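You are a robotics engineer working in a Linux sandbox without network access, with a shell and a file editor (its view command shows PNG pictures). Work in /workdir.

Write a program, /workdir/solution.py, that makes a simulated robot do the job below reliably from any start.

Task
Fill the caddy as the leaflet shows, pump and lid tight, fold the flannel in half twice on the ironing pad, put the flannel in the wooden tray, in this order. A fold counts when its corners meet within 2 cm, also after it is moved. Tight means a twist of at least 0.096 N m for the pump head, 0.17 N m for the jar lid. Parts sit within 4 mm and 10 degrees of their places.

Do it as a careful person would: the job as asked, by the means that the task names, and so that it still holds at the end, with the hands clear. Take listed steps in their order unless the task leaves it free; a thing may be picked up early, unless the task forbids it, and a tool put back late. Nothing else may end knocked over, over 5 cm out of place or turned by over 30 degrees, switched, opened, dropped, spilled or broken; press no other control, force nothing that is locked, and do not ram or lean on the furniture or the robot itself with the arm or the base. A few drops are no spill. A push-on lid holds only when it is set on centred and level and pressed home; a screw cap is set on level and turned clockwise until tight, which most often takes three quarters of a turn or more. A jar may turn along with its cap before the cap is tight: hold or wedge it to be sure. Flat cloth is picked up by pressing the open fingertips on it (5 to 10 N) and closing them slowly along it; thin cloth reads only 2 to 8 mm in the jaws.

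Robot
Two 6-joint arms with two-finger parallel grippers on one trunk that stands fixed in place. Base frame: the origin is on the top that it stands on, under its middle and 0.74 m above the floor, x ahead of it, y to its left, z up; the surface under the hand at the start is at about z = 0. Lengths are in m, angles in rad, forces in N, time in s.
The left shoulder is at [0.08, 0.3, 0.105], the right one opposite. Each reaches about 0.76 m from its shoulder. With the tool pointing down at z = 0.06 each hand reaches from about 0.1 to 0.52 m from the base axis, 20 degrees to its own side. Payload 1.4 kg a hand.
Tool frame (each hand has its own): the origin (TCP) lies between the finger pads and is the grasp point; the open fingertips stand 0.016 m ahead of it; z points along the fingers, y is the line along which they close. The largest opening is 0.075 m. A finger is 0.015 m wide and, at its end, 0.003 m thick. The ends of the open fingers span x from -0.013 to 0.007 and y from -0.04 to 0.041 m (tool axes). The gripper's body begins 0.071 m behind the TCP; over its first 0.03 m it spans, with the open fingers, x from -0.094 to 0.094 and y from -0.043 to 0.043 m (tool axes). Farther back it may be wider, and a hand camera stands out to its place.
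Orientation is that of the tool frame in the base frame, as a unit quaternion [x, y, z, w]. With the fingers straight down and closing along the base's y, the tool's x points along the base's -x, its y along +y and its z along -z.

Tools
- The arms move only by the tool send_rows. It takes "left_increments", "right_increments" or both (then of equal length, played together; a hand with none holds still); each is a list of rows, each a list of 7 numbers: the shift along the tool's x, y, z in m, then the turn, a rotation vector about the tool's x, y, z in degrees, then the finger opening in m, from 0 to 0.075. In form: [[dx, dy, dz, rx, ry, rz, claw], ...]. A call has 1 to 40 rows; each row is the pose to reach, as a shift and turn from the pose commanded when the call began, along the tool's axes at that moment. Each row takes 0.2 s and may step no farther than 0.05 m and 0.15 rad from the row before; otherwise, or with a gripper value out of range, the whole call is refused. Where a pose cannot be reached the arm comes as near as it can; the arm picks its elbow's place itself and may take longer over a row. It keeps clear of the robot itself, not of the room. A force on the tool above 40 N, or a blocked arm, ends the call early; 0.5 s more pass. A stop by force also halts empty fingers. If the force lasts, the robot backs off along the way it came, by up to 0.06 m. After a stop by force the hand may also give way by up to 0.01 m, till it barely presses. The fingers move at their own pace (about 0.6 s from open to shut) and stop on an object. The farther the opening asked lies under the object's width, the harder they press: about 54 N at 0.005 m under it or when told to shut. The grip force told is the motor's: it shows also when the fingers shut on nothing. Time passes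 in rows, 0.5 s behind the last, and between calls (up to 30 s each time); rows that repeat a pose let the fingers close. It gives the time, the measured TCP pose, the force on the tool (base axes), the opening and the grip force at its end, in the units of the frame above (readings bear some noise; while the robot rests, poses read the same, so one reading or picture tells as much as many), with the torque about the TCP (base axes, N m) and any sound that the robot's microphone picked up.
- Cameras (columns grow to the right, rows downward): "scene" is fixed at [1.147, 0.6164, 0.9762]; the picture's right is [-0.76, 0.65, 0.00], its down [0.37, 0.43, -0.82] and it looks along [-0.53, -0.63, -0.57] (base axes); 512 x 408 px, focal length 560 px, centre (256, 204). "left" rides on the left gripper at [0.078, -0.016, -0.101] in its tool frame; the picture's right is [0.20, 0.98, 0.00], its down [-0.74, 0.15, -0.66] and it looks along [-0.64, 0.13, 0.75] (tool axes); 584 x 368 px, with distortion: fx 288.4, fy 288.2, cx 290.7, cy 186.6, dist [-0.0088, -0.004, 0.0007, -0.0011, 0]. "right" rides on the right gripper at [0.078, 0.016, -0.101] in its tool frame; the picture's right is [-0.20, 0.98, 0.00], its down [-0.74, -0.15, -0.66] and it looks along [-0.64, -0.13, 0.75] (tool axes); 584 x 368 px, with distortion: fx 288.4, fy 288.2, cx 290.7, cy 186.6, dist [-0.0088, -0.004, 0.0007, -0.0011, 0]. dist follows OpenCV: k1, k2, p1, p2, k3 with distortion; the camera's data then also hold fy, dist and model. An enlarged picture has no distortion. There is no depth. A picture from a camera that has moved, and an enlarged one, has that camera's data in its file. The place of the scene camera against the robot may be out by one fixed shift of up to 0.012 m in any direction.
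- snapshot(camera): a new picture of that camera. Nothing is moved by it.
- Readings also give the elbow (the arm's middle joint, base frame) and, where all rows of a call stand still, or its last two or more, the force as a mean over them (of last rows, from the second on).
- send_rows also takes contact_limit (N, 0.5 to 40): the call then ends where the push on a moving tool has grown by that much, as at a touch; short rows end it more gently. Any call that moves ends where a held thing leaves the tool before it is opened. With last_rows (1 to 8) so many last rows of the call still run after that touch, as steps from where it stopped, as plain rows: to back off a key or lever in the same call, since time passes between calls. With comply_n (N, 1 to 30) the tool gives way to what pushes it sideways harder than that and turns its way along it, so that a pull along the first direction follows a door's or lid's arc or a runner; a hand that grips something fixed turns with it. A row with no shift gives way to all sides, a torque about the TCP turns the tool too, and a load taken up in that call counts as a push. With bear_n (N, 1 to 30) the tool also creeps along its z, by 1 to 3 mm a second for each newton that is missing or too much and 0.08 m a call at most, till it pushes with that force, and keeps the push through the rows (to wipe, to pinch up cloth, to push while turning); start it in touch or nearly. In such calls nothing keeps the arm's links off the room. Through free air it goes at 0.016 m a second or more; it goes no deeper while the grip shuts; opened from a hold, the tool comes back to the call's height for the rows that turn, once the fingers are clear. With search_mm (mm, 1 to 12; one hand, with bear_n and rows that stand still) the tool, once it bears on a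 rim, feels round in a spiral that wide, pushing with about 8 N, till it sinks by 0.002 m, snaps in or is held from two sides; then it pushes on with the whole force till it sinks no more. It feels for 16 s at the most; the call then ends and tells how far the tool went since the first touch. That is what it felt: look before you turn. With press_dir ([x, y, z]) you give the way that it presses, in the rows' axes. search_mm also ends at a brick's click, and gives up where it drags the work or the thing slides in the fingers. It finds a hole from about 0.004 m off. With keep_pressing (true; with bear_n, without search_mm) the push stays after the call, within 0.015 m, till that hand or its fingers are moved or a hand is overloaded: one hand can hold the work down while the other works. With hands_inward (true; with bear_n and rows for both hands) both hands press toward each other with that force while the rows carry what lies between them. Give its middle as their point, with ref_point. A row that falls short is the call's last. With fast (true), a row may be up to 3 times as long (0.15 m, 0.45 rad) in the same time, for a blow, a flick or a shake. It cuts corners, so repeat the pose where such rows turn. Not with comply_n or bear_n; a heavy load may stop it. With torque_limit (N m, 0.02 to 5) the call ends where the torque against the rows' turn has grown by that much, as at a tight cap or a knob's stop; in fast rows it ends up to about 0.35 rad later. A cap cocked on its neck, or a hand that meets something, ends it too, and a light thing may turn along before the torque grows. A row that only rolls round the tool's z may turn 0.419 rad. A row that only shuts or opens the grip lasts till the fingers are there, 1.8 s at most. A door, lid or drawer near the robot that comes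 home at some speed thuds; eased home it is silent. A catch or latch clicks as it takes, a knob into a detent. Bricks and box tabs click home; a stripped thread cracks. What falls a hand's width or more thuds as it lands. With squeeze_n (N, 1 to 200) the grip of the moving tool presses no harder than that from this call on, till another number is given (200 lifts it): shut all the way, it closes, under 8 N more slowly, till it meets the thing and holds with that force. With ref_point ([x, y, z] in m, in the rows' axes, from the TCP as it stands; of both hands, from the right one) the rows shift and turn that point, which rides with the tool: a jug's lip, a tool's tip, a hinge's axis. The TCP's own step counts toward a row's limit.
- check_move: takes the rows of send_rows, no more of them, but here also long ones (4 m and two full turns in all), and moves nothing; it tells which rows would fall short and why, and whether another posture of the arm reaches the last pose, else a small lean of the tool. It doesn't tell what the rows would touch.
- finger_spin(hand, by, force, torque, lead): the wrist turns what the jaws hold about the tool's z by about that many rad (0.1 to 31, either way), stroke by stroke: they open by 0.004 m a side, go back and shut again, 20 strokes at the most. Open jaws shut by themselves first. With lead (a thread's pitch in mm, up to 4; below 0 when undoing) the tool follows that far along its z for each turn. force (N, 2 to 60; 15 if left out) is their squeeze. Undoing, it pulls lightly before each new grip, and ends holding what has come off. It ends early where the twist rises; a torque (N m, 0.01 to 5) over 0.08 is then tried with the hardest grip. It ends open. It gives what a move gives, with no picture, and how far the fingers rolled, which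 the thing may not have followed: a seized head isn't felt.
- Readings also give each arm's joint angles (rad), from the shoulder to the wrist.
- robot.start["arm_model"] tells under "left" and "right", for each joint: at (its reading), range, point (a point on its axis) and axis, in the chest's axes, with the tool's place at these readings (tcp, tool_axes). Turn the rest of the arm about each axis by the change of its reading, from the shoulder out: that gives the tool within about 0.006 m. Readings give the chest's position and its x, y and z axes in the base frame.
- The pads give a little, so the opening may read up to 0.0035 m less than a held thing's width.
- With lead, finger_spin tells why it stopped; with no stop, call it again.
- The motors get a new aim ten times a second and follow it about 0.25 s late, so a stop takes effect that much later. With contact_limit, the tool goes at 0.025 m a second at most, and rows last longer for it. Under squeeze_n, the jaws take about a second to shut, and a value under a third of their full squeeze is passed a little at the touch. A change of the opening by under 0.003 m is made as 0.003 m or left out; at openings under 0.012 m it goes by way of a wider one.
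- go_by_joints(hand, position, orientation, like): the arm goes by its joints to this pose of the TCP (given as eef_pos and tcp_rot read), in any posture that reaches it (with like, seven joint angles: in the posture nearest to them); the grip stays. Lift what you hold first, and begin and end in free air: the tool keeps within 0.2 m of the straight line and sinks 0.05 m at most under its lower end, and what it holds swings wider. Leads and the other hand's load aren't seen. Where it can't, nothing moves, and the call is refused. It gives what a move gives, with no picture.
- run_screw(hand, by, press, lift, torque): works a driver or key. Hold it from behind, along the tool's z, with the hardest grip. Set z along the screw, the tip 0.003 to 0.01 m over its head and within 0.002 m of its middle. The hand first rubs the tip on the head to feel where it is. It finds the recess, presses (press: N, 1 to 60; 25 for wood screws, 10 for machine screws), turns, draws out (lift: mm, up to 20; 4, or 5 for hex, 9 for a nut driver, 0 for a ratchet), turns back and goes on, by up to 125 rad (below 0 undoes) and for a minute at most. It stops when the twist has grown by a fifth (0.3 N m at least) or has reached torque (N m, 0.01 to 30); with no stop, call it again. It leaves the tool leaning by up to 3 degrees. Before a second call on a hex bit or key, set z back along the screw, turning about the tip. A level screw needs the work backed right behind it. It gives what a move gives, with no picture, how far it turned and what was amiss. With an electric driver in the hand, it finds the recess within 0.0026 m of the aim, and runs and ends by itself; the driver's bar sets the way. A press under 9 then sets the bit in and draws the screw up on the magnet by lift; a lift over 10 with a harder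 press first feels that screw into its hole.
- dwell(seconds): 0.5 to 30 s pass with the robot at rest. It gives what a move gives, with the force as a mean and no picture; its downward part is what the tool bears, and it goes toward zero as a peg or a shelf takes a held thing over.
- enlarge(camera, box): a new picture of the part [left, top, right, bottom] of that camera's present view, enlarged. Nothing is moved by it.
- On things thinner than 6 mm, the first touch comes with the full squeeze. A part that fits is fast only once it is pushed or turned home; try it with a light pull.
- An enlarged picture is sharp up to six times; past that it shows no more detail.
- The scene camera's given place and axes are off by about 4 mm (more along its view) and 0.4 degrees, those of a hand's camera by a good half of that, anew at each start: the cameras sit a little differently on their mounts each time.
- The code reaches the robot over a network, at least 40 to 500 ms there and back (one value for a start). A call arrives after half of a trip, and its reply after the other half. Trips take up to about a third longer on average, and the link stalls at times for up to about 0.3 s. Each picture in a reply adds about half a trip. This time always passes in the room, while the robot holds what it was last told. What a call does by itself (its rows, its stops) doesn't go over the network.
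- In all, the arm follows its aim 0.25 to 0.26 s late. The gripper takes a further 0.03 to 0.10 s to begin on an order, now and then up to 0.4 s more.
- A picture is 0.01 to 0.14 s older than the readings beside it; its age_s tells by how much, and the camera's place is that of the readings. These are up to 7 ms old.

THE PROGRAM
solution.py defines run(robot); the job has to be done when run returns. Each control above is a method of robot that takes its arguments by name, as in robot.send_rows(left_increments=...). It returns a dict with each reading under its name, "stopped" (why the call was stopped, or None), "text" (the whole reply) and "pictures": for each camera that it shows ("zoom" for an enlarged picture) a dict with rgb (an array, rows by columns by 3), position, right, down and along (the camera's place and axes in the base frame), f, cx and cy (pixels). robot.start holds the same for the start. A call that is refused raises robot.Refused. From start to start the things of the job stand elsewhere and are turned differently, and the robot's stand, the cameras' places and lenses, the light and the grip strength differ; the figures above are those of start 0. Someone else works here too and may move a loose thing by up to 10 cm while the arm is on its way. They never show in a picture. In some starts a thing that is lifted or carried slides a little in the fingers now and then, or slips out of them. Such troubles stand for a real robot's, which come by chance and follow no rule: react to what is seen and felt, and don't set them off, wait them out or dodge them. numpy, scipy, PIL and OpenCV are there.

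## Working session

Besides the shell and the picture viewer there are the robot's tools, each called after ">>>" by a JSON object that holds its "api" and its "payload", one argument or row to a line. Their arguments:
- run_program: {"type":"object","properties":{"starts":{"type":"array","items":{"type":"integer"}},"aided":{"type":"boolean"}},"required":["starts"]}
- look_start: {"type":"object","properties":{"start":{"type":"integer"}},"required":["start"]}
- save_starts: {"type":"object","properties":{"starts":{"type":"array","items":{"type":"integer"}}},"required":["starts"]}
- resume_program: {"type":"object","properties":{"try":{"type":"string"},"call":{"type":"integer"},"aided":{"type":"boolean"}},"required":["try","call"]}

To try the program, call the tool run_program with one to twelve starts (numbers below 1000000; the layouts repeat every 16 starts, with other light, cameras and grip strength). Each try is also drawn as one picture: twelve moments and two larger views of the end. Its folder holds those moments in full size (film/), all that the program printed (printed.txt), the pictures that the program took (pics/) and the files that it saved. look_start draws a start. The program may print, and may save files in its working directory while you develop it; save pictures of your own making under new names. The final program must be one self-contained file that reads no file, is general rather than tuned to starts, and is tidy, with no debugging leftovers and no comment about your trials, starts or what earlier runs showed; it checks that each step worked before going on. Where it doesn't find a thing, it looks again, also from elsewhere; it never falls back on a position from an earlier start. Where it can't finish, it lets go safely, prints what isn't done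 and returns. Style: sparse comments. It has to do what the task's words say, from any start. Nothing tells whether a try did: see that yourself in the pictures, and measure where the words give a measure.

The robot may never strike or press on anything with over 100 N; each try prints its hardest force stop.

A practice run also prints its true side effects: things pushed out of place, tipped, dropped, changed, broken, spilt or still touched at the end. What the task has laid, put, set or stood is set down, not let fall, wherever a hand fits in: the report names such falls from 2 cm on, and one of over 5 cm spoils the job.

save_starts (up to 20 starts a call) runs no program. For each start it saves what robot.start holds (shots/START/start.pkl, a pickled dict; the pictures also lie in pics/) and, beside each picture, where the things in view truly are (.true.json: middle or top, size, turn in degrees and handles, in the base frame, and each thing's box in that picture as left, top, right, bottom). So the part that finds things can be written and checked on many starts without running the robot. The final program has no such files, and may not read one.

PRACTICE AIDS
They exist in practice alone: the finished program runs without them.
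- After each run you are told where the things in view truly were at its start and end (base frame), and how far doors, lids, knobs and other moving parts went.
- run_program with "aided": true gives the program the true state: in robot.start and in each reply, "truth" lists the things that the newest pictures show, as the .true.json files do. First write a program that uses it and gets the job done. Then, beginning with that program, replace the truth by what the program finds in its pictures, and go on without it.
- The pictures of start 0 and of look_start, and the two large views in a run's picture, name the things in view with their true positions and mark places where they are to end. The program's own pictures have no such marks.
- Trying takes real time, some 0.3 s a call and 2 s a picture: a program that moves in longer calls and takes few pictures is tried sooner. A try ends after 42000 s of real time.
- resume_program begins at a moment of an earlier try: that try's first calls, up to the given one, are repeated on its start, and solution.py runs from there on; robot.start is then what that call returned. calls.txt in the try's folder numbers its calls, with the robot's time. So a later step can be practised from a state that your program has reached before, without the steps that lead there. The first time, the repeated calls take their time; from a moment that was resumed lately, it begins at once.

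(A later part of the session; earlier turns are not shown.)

```bash
cd /workdir; for f in dev/mk.sh dev/devutil.py dev/shim.py dev/xc.py dev/xr.py dev/xa.py; do echo "#### $f"; cat $f; done
```

```text
#### dev/mk.sh
#!/bin/bash
cd /workdir; cat src/p*.py "$@" > solution.py; python -c "import ast;ast.parse(open('solution.py').read())"
#### dev/devutil.py
import pickle,time,glob
np.set_printoptions(precision=4,suppress=True,linewidth=200)
NAMES={'dispenser bottle':'bottle','hand cream jar':'jar','tealight holder':'holder','red tealight':'tealight','amber glass shade':'shade','soap dish':'dish','slatted soap rest':'rest','honey soap':'soap','jar lid':'lid','bamboo caddy':'caddy','pump block':'block','ironing pad':'pad','wooden tray':'tray','caddy leaflet':'leaflet'}
def truth_poses(things):
    P={}
    for t in things:
        n=NAMES.get(t['name'])
        if n:
            c=t.get('centre',t.get('top'));P[n]=shift([c[0],c[1],0])@turn(Z,np.radians(t['yaw']-(90 if n in('caddy','leaflet') else 0)))
        if n=='block': P['pump']=shift([c[0],c[1],0.054])@turn(Z,np.radians(t['yaw']-90))
    return P
def draw(w,view,sc=1.5,mask=True):
    im=cv2.resize(view.rgb[:,:,::-1],None,fx=sc,fy=sc,interpolation=cv2.INTER_CUBIC)
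    im=(255*(im/255.)**0.8).astype(np.uint8)
    if mask:
        cs=cv2.findContours(view.mask.astype(np.uint8),cv2.RETR_LIST,cv2.CHAIN_APPROX_NONE)[0]
        cv2.drawContours(im,[((c+0.5)*sc).astype(np.int32) for c in cs],-1,(255,255,0),1)
    if not hasattr(view,'seen'): view.seen=w.in_sight(view)
    for name,shape,index,T,J in w.models(view):
        uv=view.project(carry(T,shape.outline(place_of(inv(T)@view.T),index)))
        m=getattr(view,'match',{}).get(name);m=np.ones(len(uv)) if m is None or len(m)!=len(uv) else m
        for u,k in zip(uv,m): cv2.circle(im,tuple((((u+0.5)*sc-0.5)*8).round().astype(int)),7,(0,255,0) if k>0.5 else (255,0,255),-1,cv2.LINE_AA,3)
    return im
def sheet(ims,cols):
    h=max(i.shape[0] for i in ims);w=max(i.shape[1] for i in ims);rows=-(-len(ims)//cols)
    S=np.zeros((rows*h,cols*w,3),np.uint8)
    for k,i in enumerate(ims): S[k//cols*h:k//cols*h+i.shape[0],k%cols*w:k%cols*w+i.shape[1]]=i
    return S
class Fake:
    def __init__(s,start): s.start=start

def state_of(eyes):
    w=eyes.world
    return dict(world={k:v for k,v in vars(w).items() if k!='arms'},eyes={k:v for k,v in vars(eyes).items() if k not in('robot','world','whole')},
        arms={n:{k:({a:b for a,b in v.items() if a!='pictures'} if k=='reply' else v) for k,v in vars(a).items() if k not in('robot','world','body_skin')} for n,a in w.arms.items()})
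def rebuild(d,robot=None,whole=None):
    w=Map();vars(w).update(d['world'])
    e=Eyes.__new__(Eyes);vars(e).update(d['eyes'],robot=robot,world=w,whole=whole and View(whole,'scene'))
    for n,v in d['arms'].items():
        a=Arm.__new__(Arm);vars(a).update(v,robot=robot,world=w,body_skin=np.vstack([skin(p,14) for p in hand_pieces(1 if n=='right' else -1)]));w.arms[n]=a
    return w,e,w.arms['right'],w.arms['left']
def load_look(folder,k):
    d=pickle.load(open('%s/look%03d.pkl'%(folder,k),'rb'));w,e,R,L=rebuild(d['state'])
    vs=[]
    for c,p in d['views']:
        fs=sorted(glob.glob(folder+'/pics/%03d_%s.png'%(p.get('call',0),'zoom' if 'zoom' in p.get('file','') else c.split()[0])))
        p['rgb']=cv2.imread(fs[0])[:,:,::-1];vs.append(View(p,c))
    return w,e,R,L,vs,d['truth']
#### dev/shim.py

# ======== dev shim
import os, sys, time, pickle, traceback
LOG=open('log.txt','w');STATE=dict(calls=0,truth={},t=0,pic=0)
def log(*a):
    print('[%d %.0f]'%(STATE['calls'],STATE['t']),*a,file=LOG,flush=True)
class Spy:
    def __init__(s,robot): s.r=robot;s.start=robot.start;s.Refused=robot.Refused;s.note(robot.start)
    def note(s,r):
        if r.get('truth'):
            for t in r['truth']: STATE['truth'][t['name']]=t
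        STATE['t']=r.get('time',STATE['t'])
    def __getattr__(s,n):
        f=getattr(s.r,n)
        def g(**k):
            r=f(**k);STATE['calls']+=1;s.note(r)
            for c,p in (r.get('pictures') or {}).items(): p['file']=os.path.abspath('pics/%03d_%s.png'%(STATE['calls'],c));p['call']=STATE['calls']
            if n not in('snapshot','enlarge'):
                hs=[h for h in('left','right') if h+'_increments' in k] or [k.get('hand','right')]
                rows=k.get(hs[0]+'_increments',[])
                extra=[l for l in r['text'].split('\n') if not l.startswith(('left_','right_','time','chest','right joints allow','left joints allow'))]
                log('  ',n,len(rows),{a:(np.round(b,2).tolist() if isinstance(b,list) else b) for a,b in k.items() if 'incr' not in a},
                    *['%s p%s F%s M%s w%.1f g%.0f'%(h[0],(np.array(r[h+'_eef_pos'])*1000).round(1),np.array(r[h+'_wrist_force']),np.array(r[h+'_torque']),r[h+'_gripper_width']*1000,r[h+'_gripper_force']) for h in hs],r['stopped'] or '',' | '.join(extra)[:400])
            return r
        return g
def errors(w):
    out=[]
    for t in STATE['truth'].values():
        n=NAMES.get(t['name'],'pump' if t['name']=='pump head' else None)
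        if n in w.things and n not in('leaflet','pad','tray'):
            h={'pump':0}.get(n,t['size'][2]/2);c=carry(w[n],h*Z[None])[0];e=(c-t['centre'])*1000
            if n=='pump': e[2]=(w[n][2,3]+0.040-t['foot_top_z'][1])*1000;e[:2]=0
            if norm(e)>2.5: out.append('%s%s'%(n,e.round(0).astype(int)))
    return ' '.join(out)
_vinit=View.__init__
def vinit(s,p,c): _vinit(s,p,c);s.picture=p
View.__init__=vinit
def ckpt(eyes,tag=''):
    pickle.dump(dict(state_of(eyes),whole=eyes.whole.picture,S=STATE),open('ckpt%d.pkl'%STATE['calls'],'wb'));log('CKPT',STATE['calls'],tag)
def resume(robot,path):
    d=pickle.load(open(path,'rb'));STATE.update(d['S'])
    return rebuild(d,robot,d['whole'])
def tr(*names):
    return ' '.join('%s%s y%.0f t%.0f'%(n.split()[-1],(np.array(t['centre'])*1000).round().astype(int),t['yaw'],t['tilt']) for n,t in STATE['truth'].items() if any(k in n for k in names))
_look=Eyes.look
def look(self,views):
    pickle.dump(dict(state=state_of(self),truth=STATE['truth'],views=[(v.camera,{k:x for k,x in v.picture.items() if k!='rgb'}) for v in views]),open('look%03d.pkl'%(STATE['pic']+1),'wb'))
    t0=time.process_time();m=_look(self,views);w=self.world
    held=[a.held for a in w.arms.values() if a.held]
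    STATE['pic']+=1
    log('look#%d'%STATE['pic'],'cpu %.1f'%(time.process_time()-t0),'MOVED %s'%list(m) if m else '',' || '.join(' '.join('%s%.0f'%(n[:3],10*a.mean()) for n,a in v.match.items()) for v in views),'ERR',errors(w))
    cv2.imwrite('look%03d.jpg'%STATE['pic'],sheet([draw(w,v,1.3) for v in views[:2]],2),[cv2.IMWRITE_JPEG_QUALITY,85])
    return m
Eyes.look=look
def traced(cls,*names):
    for n in names:
        def mk(n,f):
            def g(self,*a,**k):
                t0=time.process_time();log('>',n,*[x for x in a if isinstance(x,(str,float,int))]);r=f(self,*a,**k)
                show=lambda x:('Grip(m%.1f pitch%.0f yaw%.0f side%d way%s)'%(x.merit*1000,x.pitch/DEG,np.degrees(np.arctan2(-x.tool[0,1],x.tool[1,1])),x.side,x.way.round(1)) if isinstance(x,Grip) else ' '.join(map(show,x)) if isinstance(x,tuple) else str(place_of(x)) if isinstance(x,np.ndarray) and x.shape==(4,4) else str(x))
                log('<',n,show(r),'cpu %.1f'%(time.process_time()-t0))
                if n in('survey','install','bring'): ckpt(self.eyes,n)
                return r
            return g
        if hasattr(cls,n): setattr(cls,n,mk(n,getattr(cls,n)))
traced(Caddy,'survey','plan','grasp','sweep','bring','release','install')
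traced(Eyes,'find_nozzle')
_run=run
def run(robot):
    try: globals().get('experiment',_run)(Spy(robot))
    except Exception:
        log(traceback.format_exc());print(traceback.format_exc()[-600:])
#### dev/xc.py
END=np.array([-1,0,16])*MM
SHOTS=[];W={}
def ctool(p,yaw,lean=0,pitch=0): return shift(p)@turn(Z,yaw*DEG)@turn(X,lean*DEG)@aimed(0,pitch*DEG)@shift(-END)
def to_map():
    w=W['w'];t=W['pad'];T=shift(np.r_[t.get('top',t.get('centre'))[:2],0]);P=w['pad']
    return shift(place_of(P)*[1,1,0])@turn(Z,wrap(yaw_of(P)-t['yaw']*DEG,np.pi/2))@inv(T)
def corners(): return carry(to_map(),np.array(STATE['truth']['flannel']['own_corners']))
def keep(rgb,tag):
    im=cv2.resize(rgb[:,:,::-1],(358,286),interpolation=cv2.INTER_AREA);cv2.putText(im,tag,(3,14),0,0.5,(0,0,255),1);SHOTS.append(im)
    cv2.imwrite('shots.jpg',sheet(SHOTS,4))
def I(x): return str((np.array(x)*1000).round().astype(int).tolist()).replace(' ','')
def shot(eyes,tag,c=None,r=.17,h=.1):
    keep(eyes.around(eyes.world['pad'] if c is None else shift(c),r,h).rgb,tag);f=STATE['truth']['flannel']
    log('#',tag,I(corners()),'top',f['top_z'],f['lies_open'])
def hshot(eyes,arm,tag):
    keep(eyes.hand(arm).rgb[:,60:520],tag)
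def play(arms,paths,trust=.3,**o):
    rows=[a.rows(p,trust) for a,p in zip(arms,paths)]
    r=arms[0].robot.send_rows(**{a.name+'_increments':x for a,x in zip(arms,rows)},**o)
    for a,x in zip(arms,rows): a.moved(x,r)
    return not r['stopped']
def tip(arm): return carry(arm.pose,END[None])[0]
def quick(robot):
    world=Map();eyes=Eyes(robot,world);R,L=Arm(robot,'right',world),Arm(robot,'left',world)
    W.update(w=world,pad=STATE['truth']['ironing pad'])
    Caddy(world,eyes,R).survey()
    return world,eyes,R,L
def least_pitch(arm,p,yaw,lean=0,room=.3):
    for pitch in range(0,46,2):
        for s in (1,-1):
            if arm.joints(ctool(p,yaw,lean,s*pitch))[1]>room: return s*pitch
    return 45
def reach(arm,T,room=.15):
    p=carry(T,END[None])[0];ax=unit(np.cross(p-arm.foot,Z))
    C=shift(p)@turn(ax,np.arange(0,50,.5)*DEG)@shift(-p)@T;r=arm.joints(C)[1]
    return C[np.argmax(np.minimum(r,room))]
def posed(T,p): return shift(p-carry(T,END[None])[0])@T
def leaned(T,d,a): return turn(np.cross(d,Z),a*DEG)@T
def yaw_for(arm,p,d):
    b=np.arctan2(*(p-arm.foot)[1::-1]);yaw=wrap(np.arctan2(d[1],d[0])-np.pi/2-b,np.pi)+b
    if abs(d[0])>.8: yaw=wrap(yaw+np.pi/2,np.pi)-np.pi/2
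    return yaw/DEG
def pinch(eyes,arm,p,d,w,force=7,lean=0,need=1.5,stay=0):
    yaw=yaw_for(arm,p,d);s=np.sign(turn(Z,yaw*DEG)[:3,1]@d)
    for k in range(3):
        T=ctool(p,yaw,s*lean,least_pitch(arm,p,yaw,s*lean))
        arm.claw=w;arm.gripping=False
        if not k: arm.go(raised(T,.04));eyes.look([eyes.hand(arm),eyes.around(eyes.world['pad'],.19)])
        arm.glide(raised(T,.007),8*MM);arm.settle(raised(T,.006),END,.7*MM,2)
        pd=lambda:(-arm.command[2,:3]).tolist()
        arm.send([[0]*6+[w]]*8,bear_n=force,press_dir=pd(),squeeze_n=40)
        a=tip(arm);arm.claw=0;arm.gripping=True;slope=arm.pose[2,1]*w*s
        for j in range(5):
            e=arm.command[:3,:3].T@d*stay/2;w0=arm.width;claws=[x for x in np.arange(w0-.011,.013,-.011)]+[0,0,0]
            if arm.send([(e*(w0-max(x,.006))).tolist()+[0,0,0,x] for x in claws],bear_n=force,press_dir=pd()): break
        log('@',arm.name,'at',I(a-p),'slope',I(slope),'drift',I(tip(arm)-a),'w %.1f'%(arm.width*1000))
        if arm.width>need*MM: return
        arm.jaws(w);arm.glide(raised(arm.pose,.025));arm.command=arm.reading
def through(arms,goals,step=.015):
    "goals: per arm list of poses"
    paths=[[] for a in arms];prev=[a.pose for a in arms]
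    for G in zip(*goals):
        n=max(int(max(norm(carry(g,END[None])-carry(p,END[None]))/step,norm(between(p,g)[3:])/.07))+1 for p,g in zip(prev,G))
        for a,P,p,g in zip(arms,paths,prev,G):
            e0,e1=carry(p,END[None])[0],carry(g,END[None])[0]
            P+=[reach(a,posed(p@small(t*between(p,g)),e0+t*(e1-e0))) for t in np.linspace(0,1,n+1)[1:]]
        prev=G
    return play(arms,paths)
def lift(arms,h=.035):
    through(arms,[[raised(a.pose,h)] for a in arms],.012)
    for a in arms: a.command=a.reading
def drop(arms,d,w=.035):
    for a in arms: a.claw=w;a.gripping=False
    play(arms,[[a.pose]*3 for a in arms])
    through(arms,[[shift(-.03*a.pose[:3,2]+.01*Z)@a.pose,shift(-.03*a.pose[:3,2]+.05*Z)@a.pose] for a in arms],.012)
def variant():
    C=np.array([[324,-249],[297,-300],[319,-263],[293,-262],[310,-254],[309,-246],[305,-259],[294,-261],[331,-259],[312,-304],[322,-287],[331,-239],[309,-305],[327,-246],[329,-242],[299,-311]])
    return int(norm(C-np.array(STATE['truth']['flannel']['centre'][:2])*1000,axis=1).argmin())
def arc(A,B,h,n=20):
    a,b=carry(A,END[None])[0],carry(B,END[None])[0];t=np.linspace(0,1,n+1)[1:];s=t*.6+.4*(1-np.cos(np.pi*t))/2
    T=A@small(np.outer(s,between(A,B)))
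    p=a+np.outer(s,b-a)+np.outer(h*(.5*np.sin(np.pi*s)+.5*(1-abs(2*s-1))),Z)
    return shift(p-carry(T,END[None])[:,0])@T
def rise(arms,d,w=.04,n=5):
    for a in arms: a.claw=w;a.gripping=False
    play(arms,[[a.pose]*3 for a in arms])
    play(arms,[[reach(a,shift(k*(.012*Z+.003*d))@a.pose) for k in range(1,n+1)] for a in arms])
def worst():
    c=corners()[:,:2];return '%.0f'%(1000*norm(c[:,None]-c,axis=-1).max())
def spreadof(u):
    c=corners();v=np.cross(Z,u);return I([[(k-c[3])@u,(k-c[3])@v,k[2]-.025] for k in c[:3]])
def letgo(arms,d,w,fwd,up,keep=0):
    for a in arms: a.claw=w;a.gripping=False
    T0=[a.pose for a in arms]
    play(arms,[[T]*2+[reach(a,shift(t*(fwd*d+up*Z))@T) for t in (.2,.4,.6,.8,1)]+[reach(a,shift(fwd*d+(up+h)*Z)@T) for h in (.015,.035,.055)] for a,T in zip(arms,T0)],0)
def tips(T): return carry(T,END[None])[...,0,:]
def swung(arm,P,angles):
    p=tips(P);ax=unit(np.cross(p-arm.foot,Z))*angles[...,None]
    return shift(p)@small(np.concatenate([0*ax,ax],-1))@shift(-p)@P
def in_reach(arm,P,room=.2):
    A=np.arange(0,52,2)*DEG
    need=A[np.argmax(np.minimum(arm.joints(swung(arm,P,A[:,None]+np.zeros(len(P))))[1],room)-.02*A[:,None],0)]
    s=np.r_[0,np.cumsum(norm(np.diff(tips(P),axis=0),axis=1))]
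    return swung(arm,P,(need-4*abs(s[:,None]-s)).max(1))
def dense(keys,n=30):
    out=[]
    for A,B in zip(keys,keys[1:]):
        t=np.linspace(0,1,n+1)[1:,None];T=A@small(t*between(A,B));out.append(shift(tips(A)+t*(tips(B)-tips(A))-tips(T))@T)
    return np.vstack(out)
def move(arms,keys,step=.015,trust=.3,**o):
    P=[]
    for a,k in zip(arms,keys):
        p=in_reach(a,dense([a.pose]+list(k)));P.append(np.vstack([a.pose[None],dense([a.pose,p[0]],10),p]))
    d=np.max([np.maximum(norm(between(p[:-1],p[1:])[:,:3],axis=1)/step,norm(between(p[:-1],p[1:])[:,3:],axis=1)/.085) for p in P],0)
    g=np.r_[0,np.cumsum(d)];n=int(g[-1])+1
    if d.max()>1: log('@ JUMP %.1f'%d.max())
    idx=np.minimum(np.searchsorted(g,g[-1]*np.arange(1,n+1)/n),len(g)-1)
    for i in range(0,n,40):
        if not play(arms,[p[idx[i:i+40]] for p in P],trust*(i==0),**o): log('@ STOP',arms[0].reply['stopped'][:90]);return False
    return True
def both_settle(arms,goals,n=2):
    for _ in range(n):
        if max(norm(tips(g)-tip(a)) for a,g in zip(arms,goals))<1.5*MM: break
        move(arms,[[posed(a.pose,tips(g))] for a,g in zip(arms,goals)],trust=.9)
def level_tool(arm,p,d,b=None):
    "closing along d, level, least pitch"
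    b=np.arctan2(*(p-arm.foot)[1::-1]) if b is None else b*DEG;yaw=wrap(np.arctan2(d[1],d[0])-np.pi/2-b,np.pi)+b
    return ctool(p,yaw/DEG,0,least_pitch(arm,p,yaw/DEG))
def grab(eyes,arm,p,d,w,force=7,lean=0,stay=0,need=1.5,look=True,b=None):
    for k in range(3):
        T=posed(leaned(level_tool(arm,p,d,b),d,lean),p);arm.claw=w;arm.gripping=False
        if not k:
            arm.go(raised(T,.04))
            if look: eyes.look([eyes.hand(arm),eyes.around(eyes.world['pad'],.19)])
        arm.glide(raised(T,.007),8*MM);arm.settle(raised(T,.006),END,.7*MM,2)
        pd=lambda:(-arm.command[2,:3]).tolist()
        arm.send([[0]*6+[w]]*8,bear_n=force,press_dir=pd(),squeeze_n=40)
        a=tip(arm);arm.claw=0;arm.gripping=True
        for j in range(5):
            e=arm.command[:3,:3].T@d*stay/2;w0=arm.width;claws=[x for x in np.arange(w0-.008,.013,-.008)]+[0,0,0]
            if arm.send([(e*(w0-max(x-.008,.006))+e/max(norm(e),1e-9)*.004).tolist()+[0,0,0,x] for x in claws],bear_n=force,press_dir=pd()): break
        log('@',arm.name,'at',I(a-p),'drift',I(tip(arm)-a),'w %.1f'%(arm.width*1000))
        if arm.width>need*MM: return True
        arm.jaws(w);arm.glide(raised(arm.pose,.025));arm.command=arm.reading
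def open_up(arms,w,way):
    for a in arms: a.claw=w;a.gripping=False
    T0=[a.pose for a in arms];play(arms,[[T]*3 for T in T0],0)
    move(arms,[[shift(s)@T for s in W_] for T,W_ in zip(T0,way)],.012)
#### dev/xr.py
def rel1(u,v):
    c=corners();return I([[(c[i]-c[j])@u,(c[i]-c[j])@v,(c[i]-c[j])[2]] for i,j in((3,0),(2,1))])
def rel2(u,v):
    c=corners();return I([[(c[i]-c[0])@u,(c[i]-c[0])@v,(c[i]-c[0])[2]] for i in (3,2,1)])
def back(robot,path):
    world,eyes,R,L=resume(robot,'/workdir/runs/'+path);W.update(w=world,pad=STATE['truth']['ironing pad']);return world,eyes,R,L
def drag(eyes,R,u,v,p,by,force=None,z=None,w=0,tag='',hand=False):
    c=corners();p=p*[1,1,0]+(z or .041)*Z
    T=level_tool(R,p,v);R.claw=w;R.gripping=False;R.go(raised(T,.035));R.glide(raised(T,.004 if z else .006),8*MM)
    pd=lambda:(-R.command[2,:3]).tolist()
    if force:
        R.send([[0]*6+[w]]*8,bear_n=force,press_dir=pd());a=tip(R);e=R.command[:3,:3].T@(by+.016*unit(by))
        R.send([(e*min(t/8,1)).tolist()+[0]*3+[w] for t in range(1,10)],bear_n=force,press_dir=pd());b=tip(R)
        R.send([[0]*6+[w]],bear_n=force,press_dir=pd()) if 0 else None
        R.command=R.command@shift(e-R.command[:3,:3].T@(b-a));R.glide(raised(R.pose,.04),.012,trust=0) if 0 else None
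        R.command=R.command@shift(0*Z);R.follow(paced(straight(R.pose,raised(R.pose,.04)),.012),0)
    else:
        R.settle(T,END,.6*MM,2);a=tip(R);R.glide(shift(by)@T,5*MM);b=tip(R);R.glide(raised(R.pose,.04),.012,trust=0)
    R.command=R.reading;shot(eyes,'drag '+tag);k=corners();B=np.array([u,v])
    log('@ DRAG',tag,'f',force,'z',I([a[2],b[2]]),'tip',I(B@(b-a)),'moved 0,3,2,1',I([B@(k[i]-c[i]) for i in (0,3,2,1)]),'now',rel2(u,v),worst())
def axes():
    c=corners();u=unit(np.cross(c[1]-c[0],Z));return u,np.cross(Z,u)
def fold1(eyes,R,L,depth=.026,high=.018,rot=-90,du=0,dv=0):
    c=corners();c[:,2]=.025
    u=unit(c[0]-c[3]+c[1]-c[2]);v=np.cross(Z,u);A=(R,L);S=(1,-1)
    for a,s,i in zip(A,S,(3,2)):
        c=corners();c[:,2]=.025;d=unit(u+s*v)
        grab(eyes,a,c[i]+depth*d,unit(u-s*v),2*depth+.014,6,b=45 if s>0 else None)
    shot(eyes,'pinched');c=corners();c[:,2]=.025+high
    u,v=axes()
    h=[.282-(c[j]-tip(a))@u for a,j in zip(A,(0,1))];gap=(.282-(tip(L)-tip(R))@v)/2;log('@ held',I(h),I(gap),I([R.width,L.width]))
    move(A,[[shift(.012*u+.02*Z+s*.003*v)@a.pose] for a,s in zip(A,S)],.012)
    for a in A: a.command=a.reading
    keys=[];goals=[]
    for a,s,j,hh in zip(A,S,(0,1),h):
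        q=c[j]-(.5*hh+.042-du)*u+(s*(gap+.007)-.006+dv)*v;p=tip(a);T=a.pose;k=[]
        base=ctool(p,np.degrees(np.arctan2(-T[0,1],T[1,1])))
        for t,z,sl in ((.15,.045,.003),(.35,.085,.006),(.55,.09,.008),(.75,.058,.007),(.92,.018,.003),(1,0,0)):
            e=p+t*(q-p)+s*sl*v;e[2]=max(q[2],.036+z);k.append(posed(turn(Z,s*rot*DEG*min(t/.9,1))@base,e))
        keys.append(k);goals.append(k[-1])
    move(A,keys,.018);both_settle(A,goals)
    log('@ tips',I([tip(a)-tips(g) for a,g in zip(A,goals)]));shot(eyes,'laid1')
    open_up(A,.045,[[.02*Z+.008*(u-s*v),.06*Z+.008*(u-s*v)] for s in S]);L.go(ctool([.25,.3,.12],0));shot(eyes,'fold1');ckpt(eyes)
    log('@ FOLD1',rel1(u,v))
def relm(u,v):
    "layers from the bottom, against their mean"
    c=corners();m=c.mean(0);return I([[(c[i]-m)@u,(c[i]-m)@v,c[i][2]] for i in (3,0,1,2)])
#### dev/xa.py
def nip(eyes,arm,T,w,force=7,stay=0*Z,need=1.5,look=True):
    "stay: the direction of the finger that keeps its place"
    p=tips(T)
    for k in range(3):
        arm.claw=w;arm.gripping=False
        if not k:
            arm.go(raised(T,.04))
            if look: eyes.look([eyes.hand(arm),eyes.around(eyes.world['pad'],.19)])
        arm.glide(raised(T,.007),8*MM);arm.settle(raised(T,.006),END,.7*MM,2)
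        pd=lambda:(-arm.command[2,:3]).tolist()
        arm.send([[0]*6+[w]]*8,bear_n=force,press_dir=pd(),squeeze_n=40)
        a=tip(arm);arm.claw=0;arm.gripping=True
        for j in range(5):
            e=arm.command[:3,:3].T@stay/2;w0=arm.width;claws=[x for x in np.arange(w0-.008,.013,-.008)]+[0,0,0]
            if arm.send([(e*(w0-max(x-.008,.006))+e/max(norm(e),1e-9)*.004).tolist()+[0,0,0,x] for x in claws],bear_n=force,press_dir=pd()): break
        log('@ NIP',arm.name,'at',I(a-p),'drift',I(tip(arm)-a),'w %.1f'%(arm.width*1000))
        if arm.width>need*MM: return True
        arm.jaws(w);arm.glide(raised(arm.pose,.025));arm.command=arm.reading
def lift0(A,by):
    move(A,[[shift(by)@a.pose] for a in A],.012)
    for a in A: a.command=a.reading
def heading(d): return np.degrees(np.arctan2(d[1],d[0]))
def brush(eyes,R,p,d,length,z):
    p=p*[1,1,0]+z*Z;T=level_tool(R,p,d);R.claw=0;R.gripping=False;R.go(raised(T,.04))
    R.glide(raised(T,.002),.012);move((R,),[[shift(length*d)@T,shift((length+.01)*d+.04*Z)@T]],.012);eyes.around(eyes.world['pad'],.19)
def fold1_mid(eyes,R,L,inset=.045,low=.016,lean=20,off=-.006,w=.07):
    u,v=axes();A=(R,L);yaw=heading(u)-90;tilt=(0,25)
    for a,s,(i,j),b in zip(A,(1,-1),((0,3),(1,2)),tilt):
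        c=corners();m=(c[i]+c[j])/2+s*inset*v+off*u;m[2]=.025
        if s<0: m=m+((tip(R)-m)@u)*u
        nip(eyes,a,ctool(m,yaw,0,b),w,6)
    shot(eyes,'pinched');c=corners();log('@ halves',I([(c[i]-tip(a))@u for a,k in zip(A,((0,3),(1,2))) for i in k]),'side',I([(c[i]-tip(a))@v for a,k in zip(A,((0,3),(1,2))) for i in k]))
    lift0(A,.025*Z);P=place_of(eyes.world['pad']);m=(tip(R)+tip(L))/2;half=(tip(L)-tip(R))@v/2-.001;m=m*[1,1,0]+((P-m)@u)*u+.01*v
    K=lambda s,z,a:[posed(leaned(ctool(m,yaw,0,b),u,a),m+s*u+k*half*v+(.022+z)*Z) for k,b in zip((-1,1),tilt)]
    go=lambda ks,st:move(A,list(zip(*[K(*k) for k in ks])),st)
    go([(0,.09,15),(.02,.15,35),(.07,.15,40)],.018);shot(eyes,'hung',m+.07*u,.19,.18);log('@ hung',rel1(u,v))
    go([(.05,.118,40),(-.04,.075,35),(-.085,.04,(35+lean)/2),(-.105,low,lean)],.014);shot(eyes,'laid');log('@ laid',rel1(u,v))
    open_up(A,.035,[[-.02*a.pose[:3,2],-.04*a.pose[:3,2]+.03*Z] for a in A]);L.go(ctool([.25,.3,.12],0));shot(eyes,'fold1');ckpt(eyes)
    log('@ FOLD1',low,lean,rel1(u,v))
def fold2_lean(eyes,R,depth,over,lean=45,off=.05,low=.05):
    c=corners();c[:,2]=.031;u,v=axes();a=c[1]+max((c[2]-c[1])@v,0)*v*0;w=min(depth+.012,.075);p=a-off*u-(depth-w/2)*v
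    nip(eyes,R,posed(leaned(level_tool(R,p,v),-v,6),p),w,8,-v)
    lift0((R,),.012*Z);move((R,),[[shift(.06*v+.01*Z)@R.pose]],.012);shot(eyes,'pinch2')
    c=corners();b=c[0]*[1,1,0]+low*Z
    held=.282-(tip(R)-b)@v;log('@ EDGE held',I([held,(tip(R)-a)@u]));q=b-off*u+(held-over)*v
    move((R,),[[shift(-.02*v+.015*Z)@R.pose]],.012)
    B=posed(leaned(ctool(q,heading(u)),v,lean),q)
    move((R,),[arc(R.pose,B,.07,6)]);both_settle((R,),[B]);shot(eyes,'laid2');log('@ tip',I(tip(R)-q),'lean %.0f'%np.degrees(np.arcsin(R.pose[:3,2]@v)))
    back=-R.pose[:3,2];open_up((R,),.03,[[.03*back,.06*back+.01*Z,.07*back+.04*Z]]);shot(eyes,'fold2');log('@ FOLD2',depth,over,relm(u,v),worst());ckpt(eyes)
    return u,v
def relay(eyes,R,u,v,kind):
    c=corners();top=(c[1]+c[2])/2;low=(c[0]+c[3])/2;over=(low-top)@v
    if over<.025: return
    if kind: w=.06;p=c[1]-.045*u+.012*v;T=level_tool(R,p*[1,1,0]+.031*Z,u);stay=-u
    else: w=.058;p=c[1]-.05*u+.017*v;p[2]=.031;T=posed(leaned(level_tool(R,p,v),v,6),p);stay=v
    nip(eyes,R,T,w,8,stay);shot(eyes,'regrip');k=corners();log('@ low moved',I((k[0]+k[3])/2-low))
    by=((k[0]+k[3])/2-top)*[1,1,0]+(p+stay*(w/2-.005)-tip(R))*[1,1,0];T=R.pose;lift0((R,),.015*Z+.005*v)
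    G=posed(T,(tips(T)+by)*[1,1,0]+.047*Z)
    move((R,),[[shift(.035*v+.04*Z)@G,shift(.012*v+.02*Z)@G,G]],.012);both_settle((R,),[G]);shot(eyes,'relaid')
    open_up((R,),.045,[[.02*Z-.012*stay,.06*Z-.012*stay]]);shot(eyes,'relay');log('@ RELAY',kind,relm(u,v),worst());ckpt(eyes)
def carry_diag(eyes,R,u,v,depth,bear):
    c=corners();d=unit(v-u);p=c.mean(0)+depth*d;p[2]=.038;before=(c-c.mean(0));w=.075
    nip(eyes,R,level_tool(R,p,unit(u+v)),w,8);shot(eyes,'pinch3');T=R.pose;lift0((R,),.03*Z)
    tray=eyes.world['tray'];rot=wrap(yaw_of(tray)-heading(u)*DEG-45*DEG,np.pi/2)+45*DEG;Q=turn(Z,rot)[:3,:3];d2=Q@d
    q=place_of(tray)*[1,1,0]+(depth-.105)*d2;G=posed(turn(Z,rot)@T,q+.024*Z);h=.14+(.1-depth)*.5;sw=(.1-depth)*d2
    move((R,),[[posed(T,tips(T)*[1,1,0]+h*Z),posed(G,q+h*Z+sw)]],.02);shot(eyes,'hung',q,.15,.15)
    move((R,),[[posed(G,q+.07*Z+.5*sw),G]],.012);shot(eyes,'down',q,.15,.05);R.claw=w;R.gripping=False
    if bear:
        pd=lambda:(-R.command[2,:3]).tolist();R.send([[0]*7]*5,bear_n=4,press_dir=pd());R.send([[0]*6+[x] for x in np.arange(.022,.07,.008)],bear_n=4,press_dir=pd())
        R.claw=R.width
    else: R.send([[0]*6+[x] for x in np.arange(.022,.07,.008)]);R.claw=R.width
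    move((R,),[[raised(R.pose,.06)]],.012);shot(eyes,'tray',q,.15,.05);c=corners();after=(c-c.mean(0))@Q
    log('@ CARRY',depth,bear,'change',I([[(after-before)[i]@u,(after-before)[i]@v] for i in (3,0,1,2)]),'z',I(c[:,2]),worst())
def experiment(robot):
    world,eyes,R,L=quick(robot);V=variant()
    fold1_mid(eyes,R,L,low=(.012,.022)[V%2],lean=(15,45)[V//2%2])
    u,v=fold2_lean(eyes,R,(.045,.06)[V//2%2],.055 if V%3==2 else 0)
    if V%3==2: relay(eyes,R,u,v,V%2)
    carry_diag(eyes,R,u,v,(.045,.07,.1)[V//4%3],V%2)
```

```bash
cd /workdir; for f in dev/xb.py dev/xd.py dev/c1.py dev/g3.py dev/res.sh dev/lib.py; do echo "#### $f"; cat $f; done; ls runs | tr '\n' ' '; ls runs/027_start0; du -sh runs
```

```text
#### dev/xb.py
def fold1_mid(eyes,R,L,inset=.04,low=.014,lean=15,off=.001,w=.07,tilt=(0,32)):
    u,v=axes();A=(R,L);yaw=heading(u)-90
    for a,s,(i,j),b in zip(A,(1,-1),((0,3),(1,2)),tilt):
        c=corners();m=(c[i]+c[j])/2+s*inset*v+off*u;m[2]=.025
        if s<0: m=m+((tip(R)-m)@u)*u
        nip(eyes,a,ctool(m,yaw,0,b),w,6)
    shot(eyes,'pinched');c=corners();log('@ halves',I([(c[i]-tip(a))@u for a,k in zip(A,((0,3),(1,2))) for i in k]))
    lift0(A,.025*Z);P=place_of(eyes.world['pad']);m=(tip(R)+tip(L))/2;half=(tip(L)-tip(R))@v/2+.001;m=m*[1,1,0]+((P-m)@u)*u+.02*v
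    K=lambda s,z,a:[posed(leaned(ctool(m,yaw,0,b),u,a),m+s*u+k*half*v+(.022+z)*Z) for k,b in zip((-1,1),tilt)]
    go=lambda ks,st:move(A,list(zip(*[K(*k) for k in ks])),st)
    go([(0,.09,15),(.01,.145,35),(.04,.145,40)],.015);shot(eyes,'hung',m+.04*u,.19,.18);log('@ hung',rel1(u,v),'tilt',[round(np.degrees(np.arcsin(-a.pose[:3,2]@v))) for a in A])
    go([(.03,.12,40),(-.035,.085,35),(-.07,.045,(35+lean)/2),(-.085,low,lean)],.011);shot(eyes,'laid');log('@ laid',rel1(u,v))
    open_up(A,.035,[[-.02*a.pose[:3,2],-.03*a.pose[:3,2]+.04*Z] for a in A]);L.go(ctool([.25,.3,.12],0));shot(eyes,'fold1');ckpt(eyes)
    log('@ FOLD1 mid',rel1(u,v))
def fold1_near(eyes,R,L,depth=.045,D=.055,lean=40,inset=.04,low=.042):
    u,v=axes();A=(R,L);yaw=heading(u);d=unit(u+v)
    c=corners();c[:,2]=.025;w=D+.012;p=c[1]-(D-w/2)*d
    nip(eyes,L,ctool(p,yaw-45,0,least_pitch(L,p,yaw-45,0,.25)),w,6,-d)
    c=corners();c[:,2]=.025;w=depth+.012;p=c[0]+inset*v-(depth-w/2)*u
    nip(eyes,R,posed(leaned(ctool(p,yaw-90),-u,3),p),w,6,-u)
    lift0(A,.012*Z);move(A,[[shift(.035*u+.008*Z+.012*v)@a.pose] for a in A],.012);shot(eyes,'pinched')
    c=corners();v=unit((c[2]-c[3])*[1,1,0]);u=np.cross(v,Z);yaw=heading(u);c[:,2]=0
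    H=[(.282-(tip(a)-c[i])@u,(tip(a)-c[i])@v) for a,i in zip(A,(3,2))];log('@ held',I(H))
    Q=[c[i]+h[0]*u+h[1]*v+low*Z for h,i in zip(H,(3,2))]
    G=[posed(leaned(ctool(Q[0],yaw-90),u,lean),Q[0]),posed(leaned(ctool(Q[1],yaw-135),unit(u-v),lean),Q[1])]
    move(A,[[shift(-.02*u+.015*Z)@a.pose] for a in A],.012)
    move(A,[arc(a.pose,g,.07,6) for a,g in zip(A,G)]);both_settle(A,G);shot(eyes,'hung');shot(eyes,'laid')
    log('@ tips',I([tip(a)-q for a,q in zip(A,Q)]),[round(180-np.degrees(tilt_of(a.pose))) for a in A])
    open_up(A,.03,[[-.03*a.pose[:3,2],-.045*a.pose[:3,2]+.03*Z] for a in A]);L.go(ctool([.25,.3,.12],0));shot(eyes,'fold1');ckpt(eyes)
    log('@ FOLD1 near',rel1(u,v))
def strip():
    "corners: right end (low, top), left end (low, top); u toward the open edge"
    c=corners();v=unit((c[1]+c[2]-c[0]-c[3])*[1,1,0]);u=np.cross(v,Z);mid=carry(to_map(),np.array([STATE['truth']['flannel']['centre']]))[0]
    return c,u,v,np.sign((c.mean(0)-mid)@u)
def fold2_lean(eyes,R,depth=.05,over=.005,lean=45,off=.05,low=.05,force=8):
    c,u,v,s=strip();c[:,2]=.031;a=(c[1]+c[2])/2;w=min(depth+.012+abs((c[1]-c[2])@v)/2,.075);p=a-s*off*u-(depth-w/2)*v
    nip(eyes,R,posed(leaned(level_tool(R,p,v),-v,6),p),w,force,-v)
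    side=np.clip(.31-(p[0]-s*.02),0,.04)
    lift0((R,),.012*Z);move((R,),[[shift(.06*v+.01*Z)@R.pose]],.012);shot(eyes,'pinch2')
    c=corners();b=(c[0]+c[3])/2*[1,1,0]+low*Z
    held=.282-(tip(R)-b)@v;log('@ EDGE held',I([held,(tip(R)-a)@u]));q=b-s*off*u+(held-over)*v
    move((R,),[[shift(-.02*v+.015*Z)@R.pose]],.012)
    B=posed(leaned(ctool(q,heading(u)),v,lean),q)
    move((R,),[arc(R.pose,B,.07,6)]);both_settle((R,),[B]);shot(eyes,'laid2');log('@ tip',I(tip(R)-q),'lean %.0f'%np.degrees(np.arcsin(R.pose[:3,2]@v)))
    back=-R.pose[:3,2];open_up((R,),.03,[[.03*back,.06*back+.01*Z,.07*back+.04*Z]]);shot(eyes,'fold2');log('@ FOLD2',relm(u,v),worst());ckpt(eyes)
    return u,v,s
def carry_edge(eyes,R,u,v,s,depth,lam,off=.045,lean=20):
    c=corners();before=(c-c.mean(0));a=c.mean(0);a=a+((c@v).min()-a@v)*v;w=min(depth+.01,.075);p=a-s*off*u+(depth-w/2)*v;p[2]=.025+w/2*np.sin(lam*DEG)
    nip(eyes,R,posed(leaned(ctool(p,heading(u)),v,lam),p),w,8,v);shot(eyes,'pinch3',tip(R),.1,.05);T=R.pose;lift0((R,),.03*Z)
    tray=eyes.world['tray'];rot=wrap(yaw_of(tray)-heading(u)*DEG,np.pi/2);Q=turn(Z,rot)[:3,:3];d=Q@v;h=.16
    q=place_of(tray)*[1,1,0]+s*(.07-off)*(Q@u);K=lambda x,z,a:posed(leaned(ctool(q,heading(Q@u)),d,a),q+x*d+z*Z)
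    move((R,),[[posed(leaned(T,v,15),tips(T)*[1,1,0]+.05*v+.11*Z),posed(leaned(T,v,15),tips(T)*[1,1,0]+.1*v+h*Z),K(.045,h,35)]],.018);shot(eyes,'hung',q,.15,.15);log('@ hung',relm(Q@u,d))
    move((R,),[[K(.045,.12,35),K(.01,.08,35),K(-.022,.045,(35+lean)/2),K(-.035,.022,lean)]],.011);shot(eyes,'down',q,.15,.05)
    back=-R.pose[:3,2];open_up((R,),.05,[[.03*back,.05*back+.04*Z]]);shot(eyes,'tray',q,.15,.05);c=corners();after=(c-c.mean(0))@Q
    log('@ CARRY',depth,lam,'change',I([[(after-before)[i]@u,(after-before)[i]@v] for i in (3,0,1,2)]),'z',I(c[[3,0,1,2],2]),worst())
def experiment(robot):
    world,eyes,R,L=quick(robot);V=variant()
    (fold1_mid,fold1_near)[V%2](eyes,R,L)
    u,v,s=fold2_lean(eyes,R)
    carry_edge(eyes,R,u,v,s,(.045,.06)[V//2%2],(10,18,26)[V//4%3])
#### dev/xd.py
def shot(eyes,tag,c=None,r=.17,h=.1):
    view=eyes.around(eyes.world['pad'] if c is None else shift(c),r,h);keep(view.rgb,tag);f=STATE['truth']['flannel']
    log('#',tag,I(corners()),'top',f['top_z'],f['lies_open'])
    pickle.dump(dict(state=state_of(eyes),picture=view.picture,corners=corners(),tag=tag),open('shot%03d.pkl'%STATE['calls'],'wb'))
def fold1_near(eyes,R,L,delta,over,span,depth=.045,D=.055,lean=40,inset=.04,low=.042):
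    u,v=axes();A=(R,L);yaw=heading(u);d=unit(u+v)
    c=corners();c[:,2]=.025;w=D+.012;p=c[1]-(D-w/2)*d;near=(c[2,0]+c[3,0])/2
    nip(eyes,L,ctool(p,yaw-45,0,least_pitch(L,p,yaw-45,0,.25)),w,6,-d);shot(eyes,'left')
    c=corners();c[:,2]=.025;w=depth+.012;p=c[0]+inset*v-(depth-w/2)*u
    nip(eyes,R,posed(leaned(ctool(p,yaw-90),-u,3),p),w,6,-u);shot(eyes,'both')
    lift0(A,.012*Z);gap=span-(tip(L)-tip(R))@v;log('@ gap',I(gap));pull=np.clip(.225-near,.03,.07)
    G=[shift(.004*Z+s*gap/2*v)@a.pose for a,s in zip(A,(-1,1))];H=[shift(pull*u+.008*Z+.004*v)@g for g in G]
    move(A,list(zip(G,H)),.012);both_settle(A,H,1);shot(eyes,'pinched')
    c=corners();v=unit((c[2]-c[3])*[1,1,0]);u=np.cross(v,Z);yaw=heading(u);c[:,2]=0
    H=[(.282-(tip(a)-c[i])@u,(tip(a)-c[i])@v) for a,i in zip(A,(3,2))];log('@ held',I(H),'span',I((tip(L)-tip(R))@v),'chord',I(norm(c[2]-c[3])),'pull',I(pull))
    m=(c[2]+c[3])/2-delta*v
    Q=[m+(h[0]-over)*u+s*(span-.002)/2*v+low*Z for h,s in zip(H,(-1,1))]
    G=[posed(leaned(ctool(Q[0],yaw-90),u,lean),Q[0]),posed(leaned(ctool(Q[1],yaw-135),unit(u-v),lean),Q[1])]
    move(A,[[shift(-.02*u+.015*Z)@a.pose] for a in A],.012)
    move(A,[arc(a.pose,g,.07,6) for a,g in zip(A,G)]);both_settle(A,G);shot(eyes,'laid')
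    log('@ tips',I([tip(a)-q for a,q in zip(A,Q)]),[round(180-np.degrees(tilt_of(a.pose))) for a in A])
    for a in A: a.claw=.03;a.gripping=False
    play(A,[[a.pose]*3 for a in A],0)
    for a in A: T=a.pose;move((a,),[[shift(-.028*T[:3,2]+.004*Z)@T,shift(-.036*T[:3,2]+.04*Z)@T]],.012)
    L.go(ctool([.25,.3,.12],0));shot(eyes,'fold1');ckpt(eyes)
    log('@ FOLD1',I([delta,over,span]),rel1(u,v))
def experiment(robot):
    world,eyes,R,L=quick(robot);V=variant()
    fold1_near(eyes,R,L,(.004,.010)[V%2],.003,(.204,.209)[V//2%2])
    u,v,s=fold2_lean(eyes,R,off=(.035,.05)[(V//4+V)%2],over=.002)
    carry_edge(eyes,R,u,v,s,.06,(22,28,34)[V//4%3],.04)
#### dev/c1.py
exec(open('/workdir/dev/lib.py').read())
import sys
END=np.array([-1,0,16])*MM
def shots(run,s):
    out={}
    for f in sorted(glob.glob('/workdir/runs/%s_start%d/shot[0-9]*.pkl'%(run,s))):
        d=pickle.load(open(f,'rb'));out[d['tag']]=d
    return out
def opened(d):
    w,e,R,L=rebuild(d['state']);v=View(d['picture'],'scene');w.aim(v);return w,e,R,L,v
if __name__=='__main__':
  ims=[]
  for s in eval(sys.argv[2]+','):
    S=shots(sys.argv[1],s)
    for tag in sys.argv[3].split(','):
        w,e,R,L,v=opened(S[tag]);a=L if sys.argv[4]=='L' else R
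        c=v.project(carry(a.pose,END[None]))[0];k=3;M=np.array([[k,0,200-k*c[0]],[0,k,230-k*c[1]]],float)
        im=cv2.warpAffine((255*(v.rgb[:,:,::-1]/255.)**.6).astype(np.uint8),M,(400,340),flags=cv2.INTER_CUBIC)
        for p in a.pieces(own=True)[:-1]:
            cv2.polylines(im,[cv2.convexHull((v.project(p)@M[:,:2].T+M[:,2]).astype(np.int32))],True,(0,255,255),1)
        for q in v.project(S[tag]['corners'])@M[:,:2].T+M[:,2]: cv2.circle(im,tuple(q.astype(int)),3,(0,0,255),-1)
        cv2.putText(im,'%d %s'%(s,tag),(3,16),0,.6,(0,0,255),1);ims.append(im)
  cv2.imwrite('/workdir/dev/v.png',sheet(ims,4))
#### dev/g3.py
import cv2,numpy as np,sys,re,glob
def picfile(d,call):
    c=[int(l.split()[0]) for l in open(d+'calls.txt') if l.split()[-1] in('enlarge','snapshot')]
    return [f for f in sorted(glob.glob(d+'pics/*.png')) if '/000_' not in f][c.index(call)]
if __name__=='__main__':
  run,sc,starts,tags=sys.argv[1],float(sys.argv[2]),eval(sys.argv[3]+','),sys.argv[4].split(',')
  rows=[]
  for s in starts:
    d='/workdir/runs/%s_start%d/'%(run,s);L=open(d+'log.txt').read();row=[]
    for t in tags:
        t,_,k=t.partition(':');m=re.findall(r'\[(\d+) \d+\] # %s '%t,L)
        im=cv2.imread(picfile(d,int(m[int(k or 0)]))) if len(m)>int(k or 0) else np.zeros((408,512,3),np.uint8)
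        im=cv2.resize((255*(im/255.)**.8).astype(np.uint8),(512,408));cv2.putText(im,'%d %s'%(s,t),(3,16),0,.6,(0,0,255),1);row.append(im)
    rows.append(np.hstack(row))
  cv2.imwrite('/workdir/dev/v.png',cv2.resize(np.vstack(rows),None,fx=sc,fy=sc,interpolation=cv2.INTER_AREA))
#### dev/res.sh
#!/bin/bash
cd /workdir; date; for d in $(ls -d runs/$1_* | sort -t t -k3 -n); do echo "${d##*start} $(grep -E "@ ($2)|Trace|Error|Trouble" $d/log.txt | sed 's/^[^@]*@//' | tr '\n' ' ')"; done
#### dev/lib.py
import glob,pickle,json,time,sys,os
exec(''.join(open(f).read() for f in sorted(glob.glob('/workdir/src/p*.py'))))
exec(open('/workdir/dev/devutil.py').read())
002_start3 003_start3 004_start3 005_start0 005_start2 005_start8 005_start9 006_start2 007_start16 007_start17 007_start18 007_start20 007_start22 007_start25 007_start26 007_start28 007_start30 007_start31 008_start2 009_start1 009_start3 010_start3 011_start1 012_start1 013_start1 014_start0 014_start1 014_start2 014_start3 015_start0 015_start1 015_start2 015_start3 015_start4 015_start5 016_start0 016_start1 016_start2 016_start3 016_start4 016_start5 017_start0 017_start1 017_start10 017_start11 017_start2 017_start3 017_start4 017_start5 017_start6 017_start7 017_start8 017_start9 018_start0 018_start1 018_start10 018_start11 018_start2 018_start3 018_start4 018_start5 018_start6 018_start7 018_start8 018_start9 019_start0 019_start1 019_start10 019_start11 019_start2 019_start3 019_start4 019_start5 019_start6 019_start7 019_start8 019_start9 020_start0 020_start1 020_start10 020_start11 020_start2 020_start3 020_start4 020_start5 020_start6 020_start7 020_start8 020_start9 021_start6 022_start6 023_start0 023_start1 023_start10 023_start11 023_start2 023_start3 023_start4 023_start5 023_start6 023_start7 023_start8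 023_start9 024_start0 024_start1 024_start2 024_start3 024_start4 024_start5 024_start7 024_start9 025_start0 025_start1 025_start10 025_start11 025_start2 025_start3 025_start4 025_start5 025_start6 025_start7 025_start8 025_start9 026_start0 026_start1 026_start10 026_start11 026_start2 026_start3 026_start4 026_start5 026_start6 026_start7 026_start8 026_start9 027_start0 027_start1 027_start10 027_start11 027_start2 027_start3 027_start4 027_start5 027_start6 027_start7 027_start8 027_start9 calls.txt
ckpt38.pkl
ckpt56.pkl
ckpt7.pkl
film
film.png
log.txt
look001.jpg
look001.pkl
look002.jpg
look002.pkl
look003.jpg
look003.pkl
look004.jpg
look004.pkl
look005.jpg
look005.pkl
look006.jpg
look006.pkl
pics
printed.txt
shot016.pkl
shot025.pkl
shot029.pkl
shot033.pkl
shot038.pkl
shot049.pkl
shot053.pkl
shot056.pkl
shot064.pkl
shot067.pkl
shot069.pkl
shot072.pkl
shots.jpg
solution.py
2.7G	runs
```

```bash
cd /workdir; df -h . | tail -1; python dev/g3.py 027 0.75 0,4,9 pinched,fold1,pinch2,fold2
```

```text
/dev/vda        252G  4.3G   77G   6% /
```

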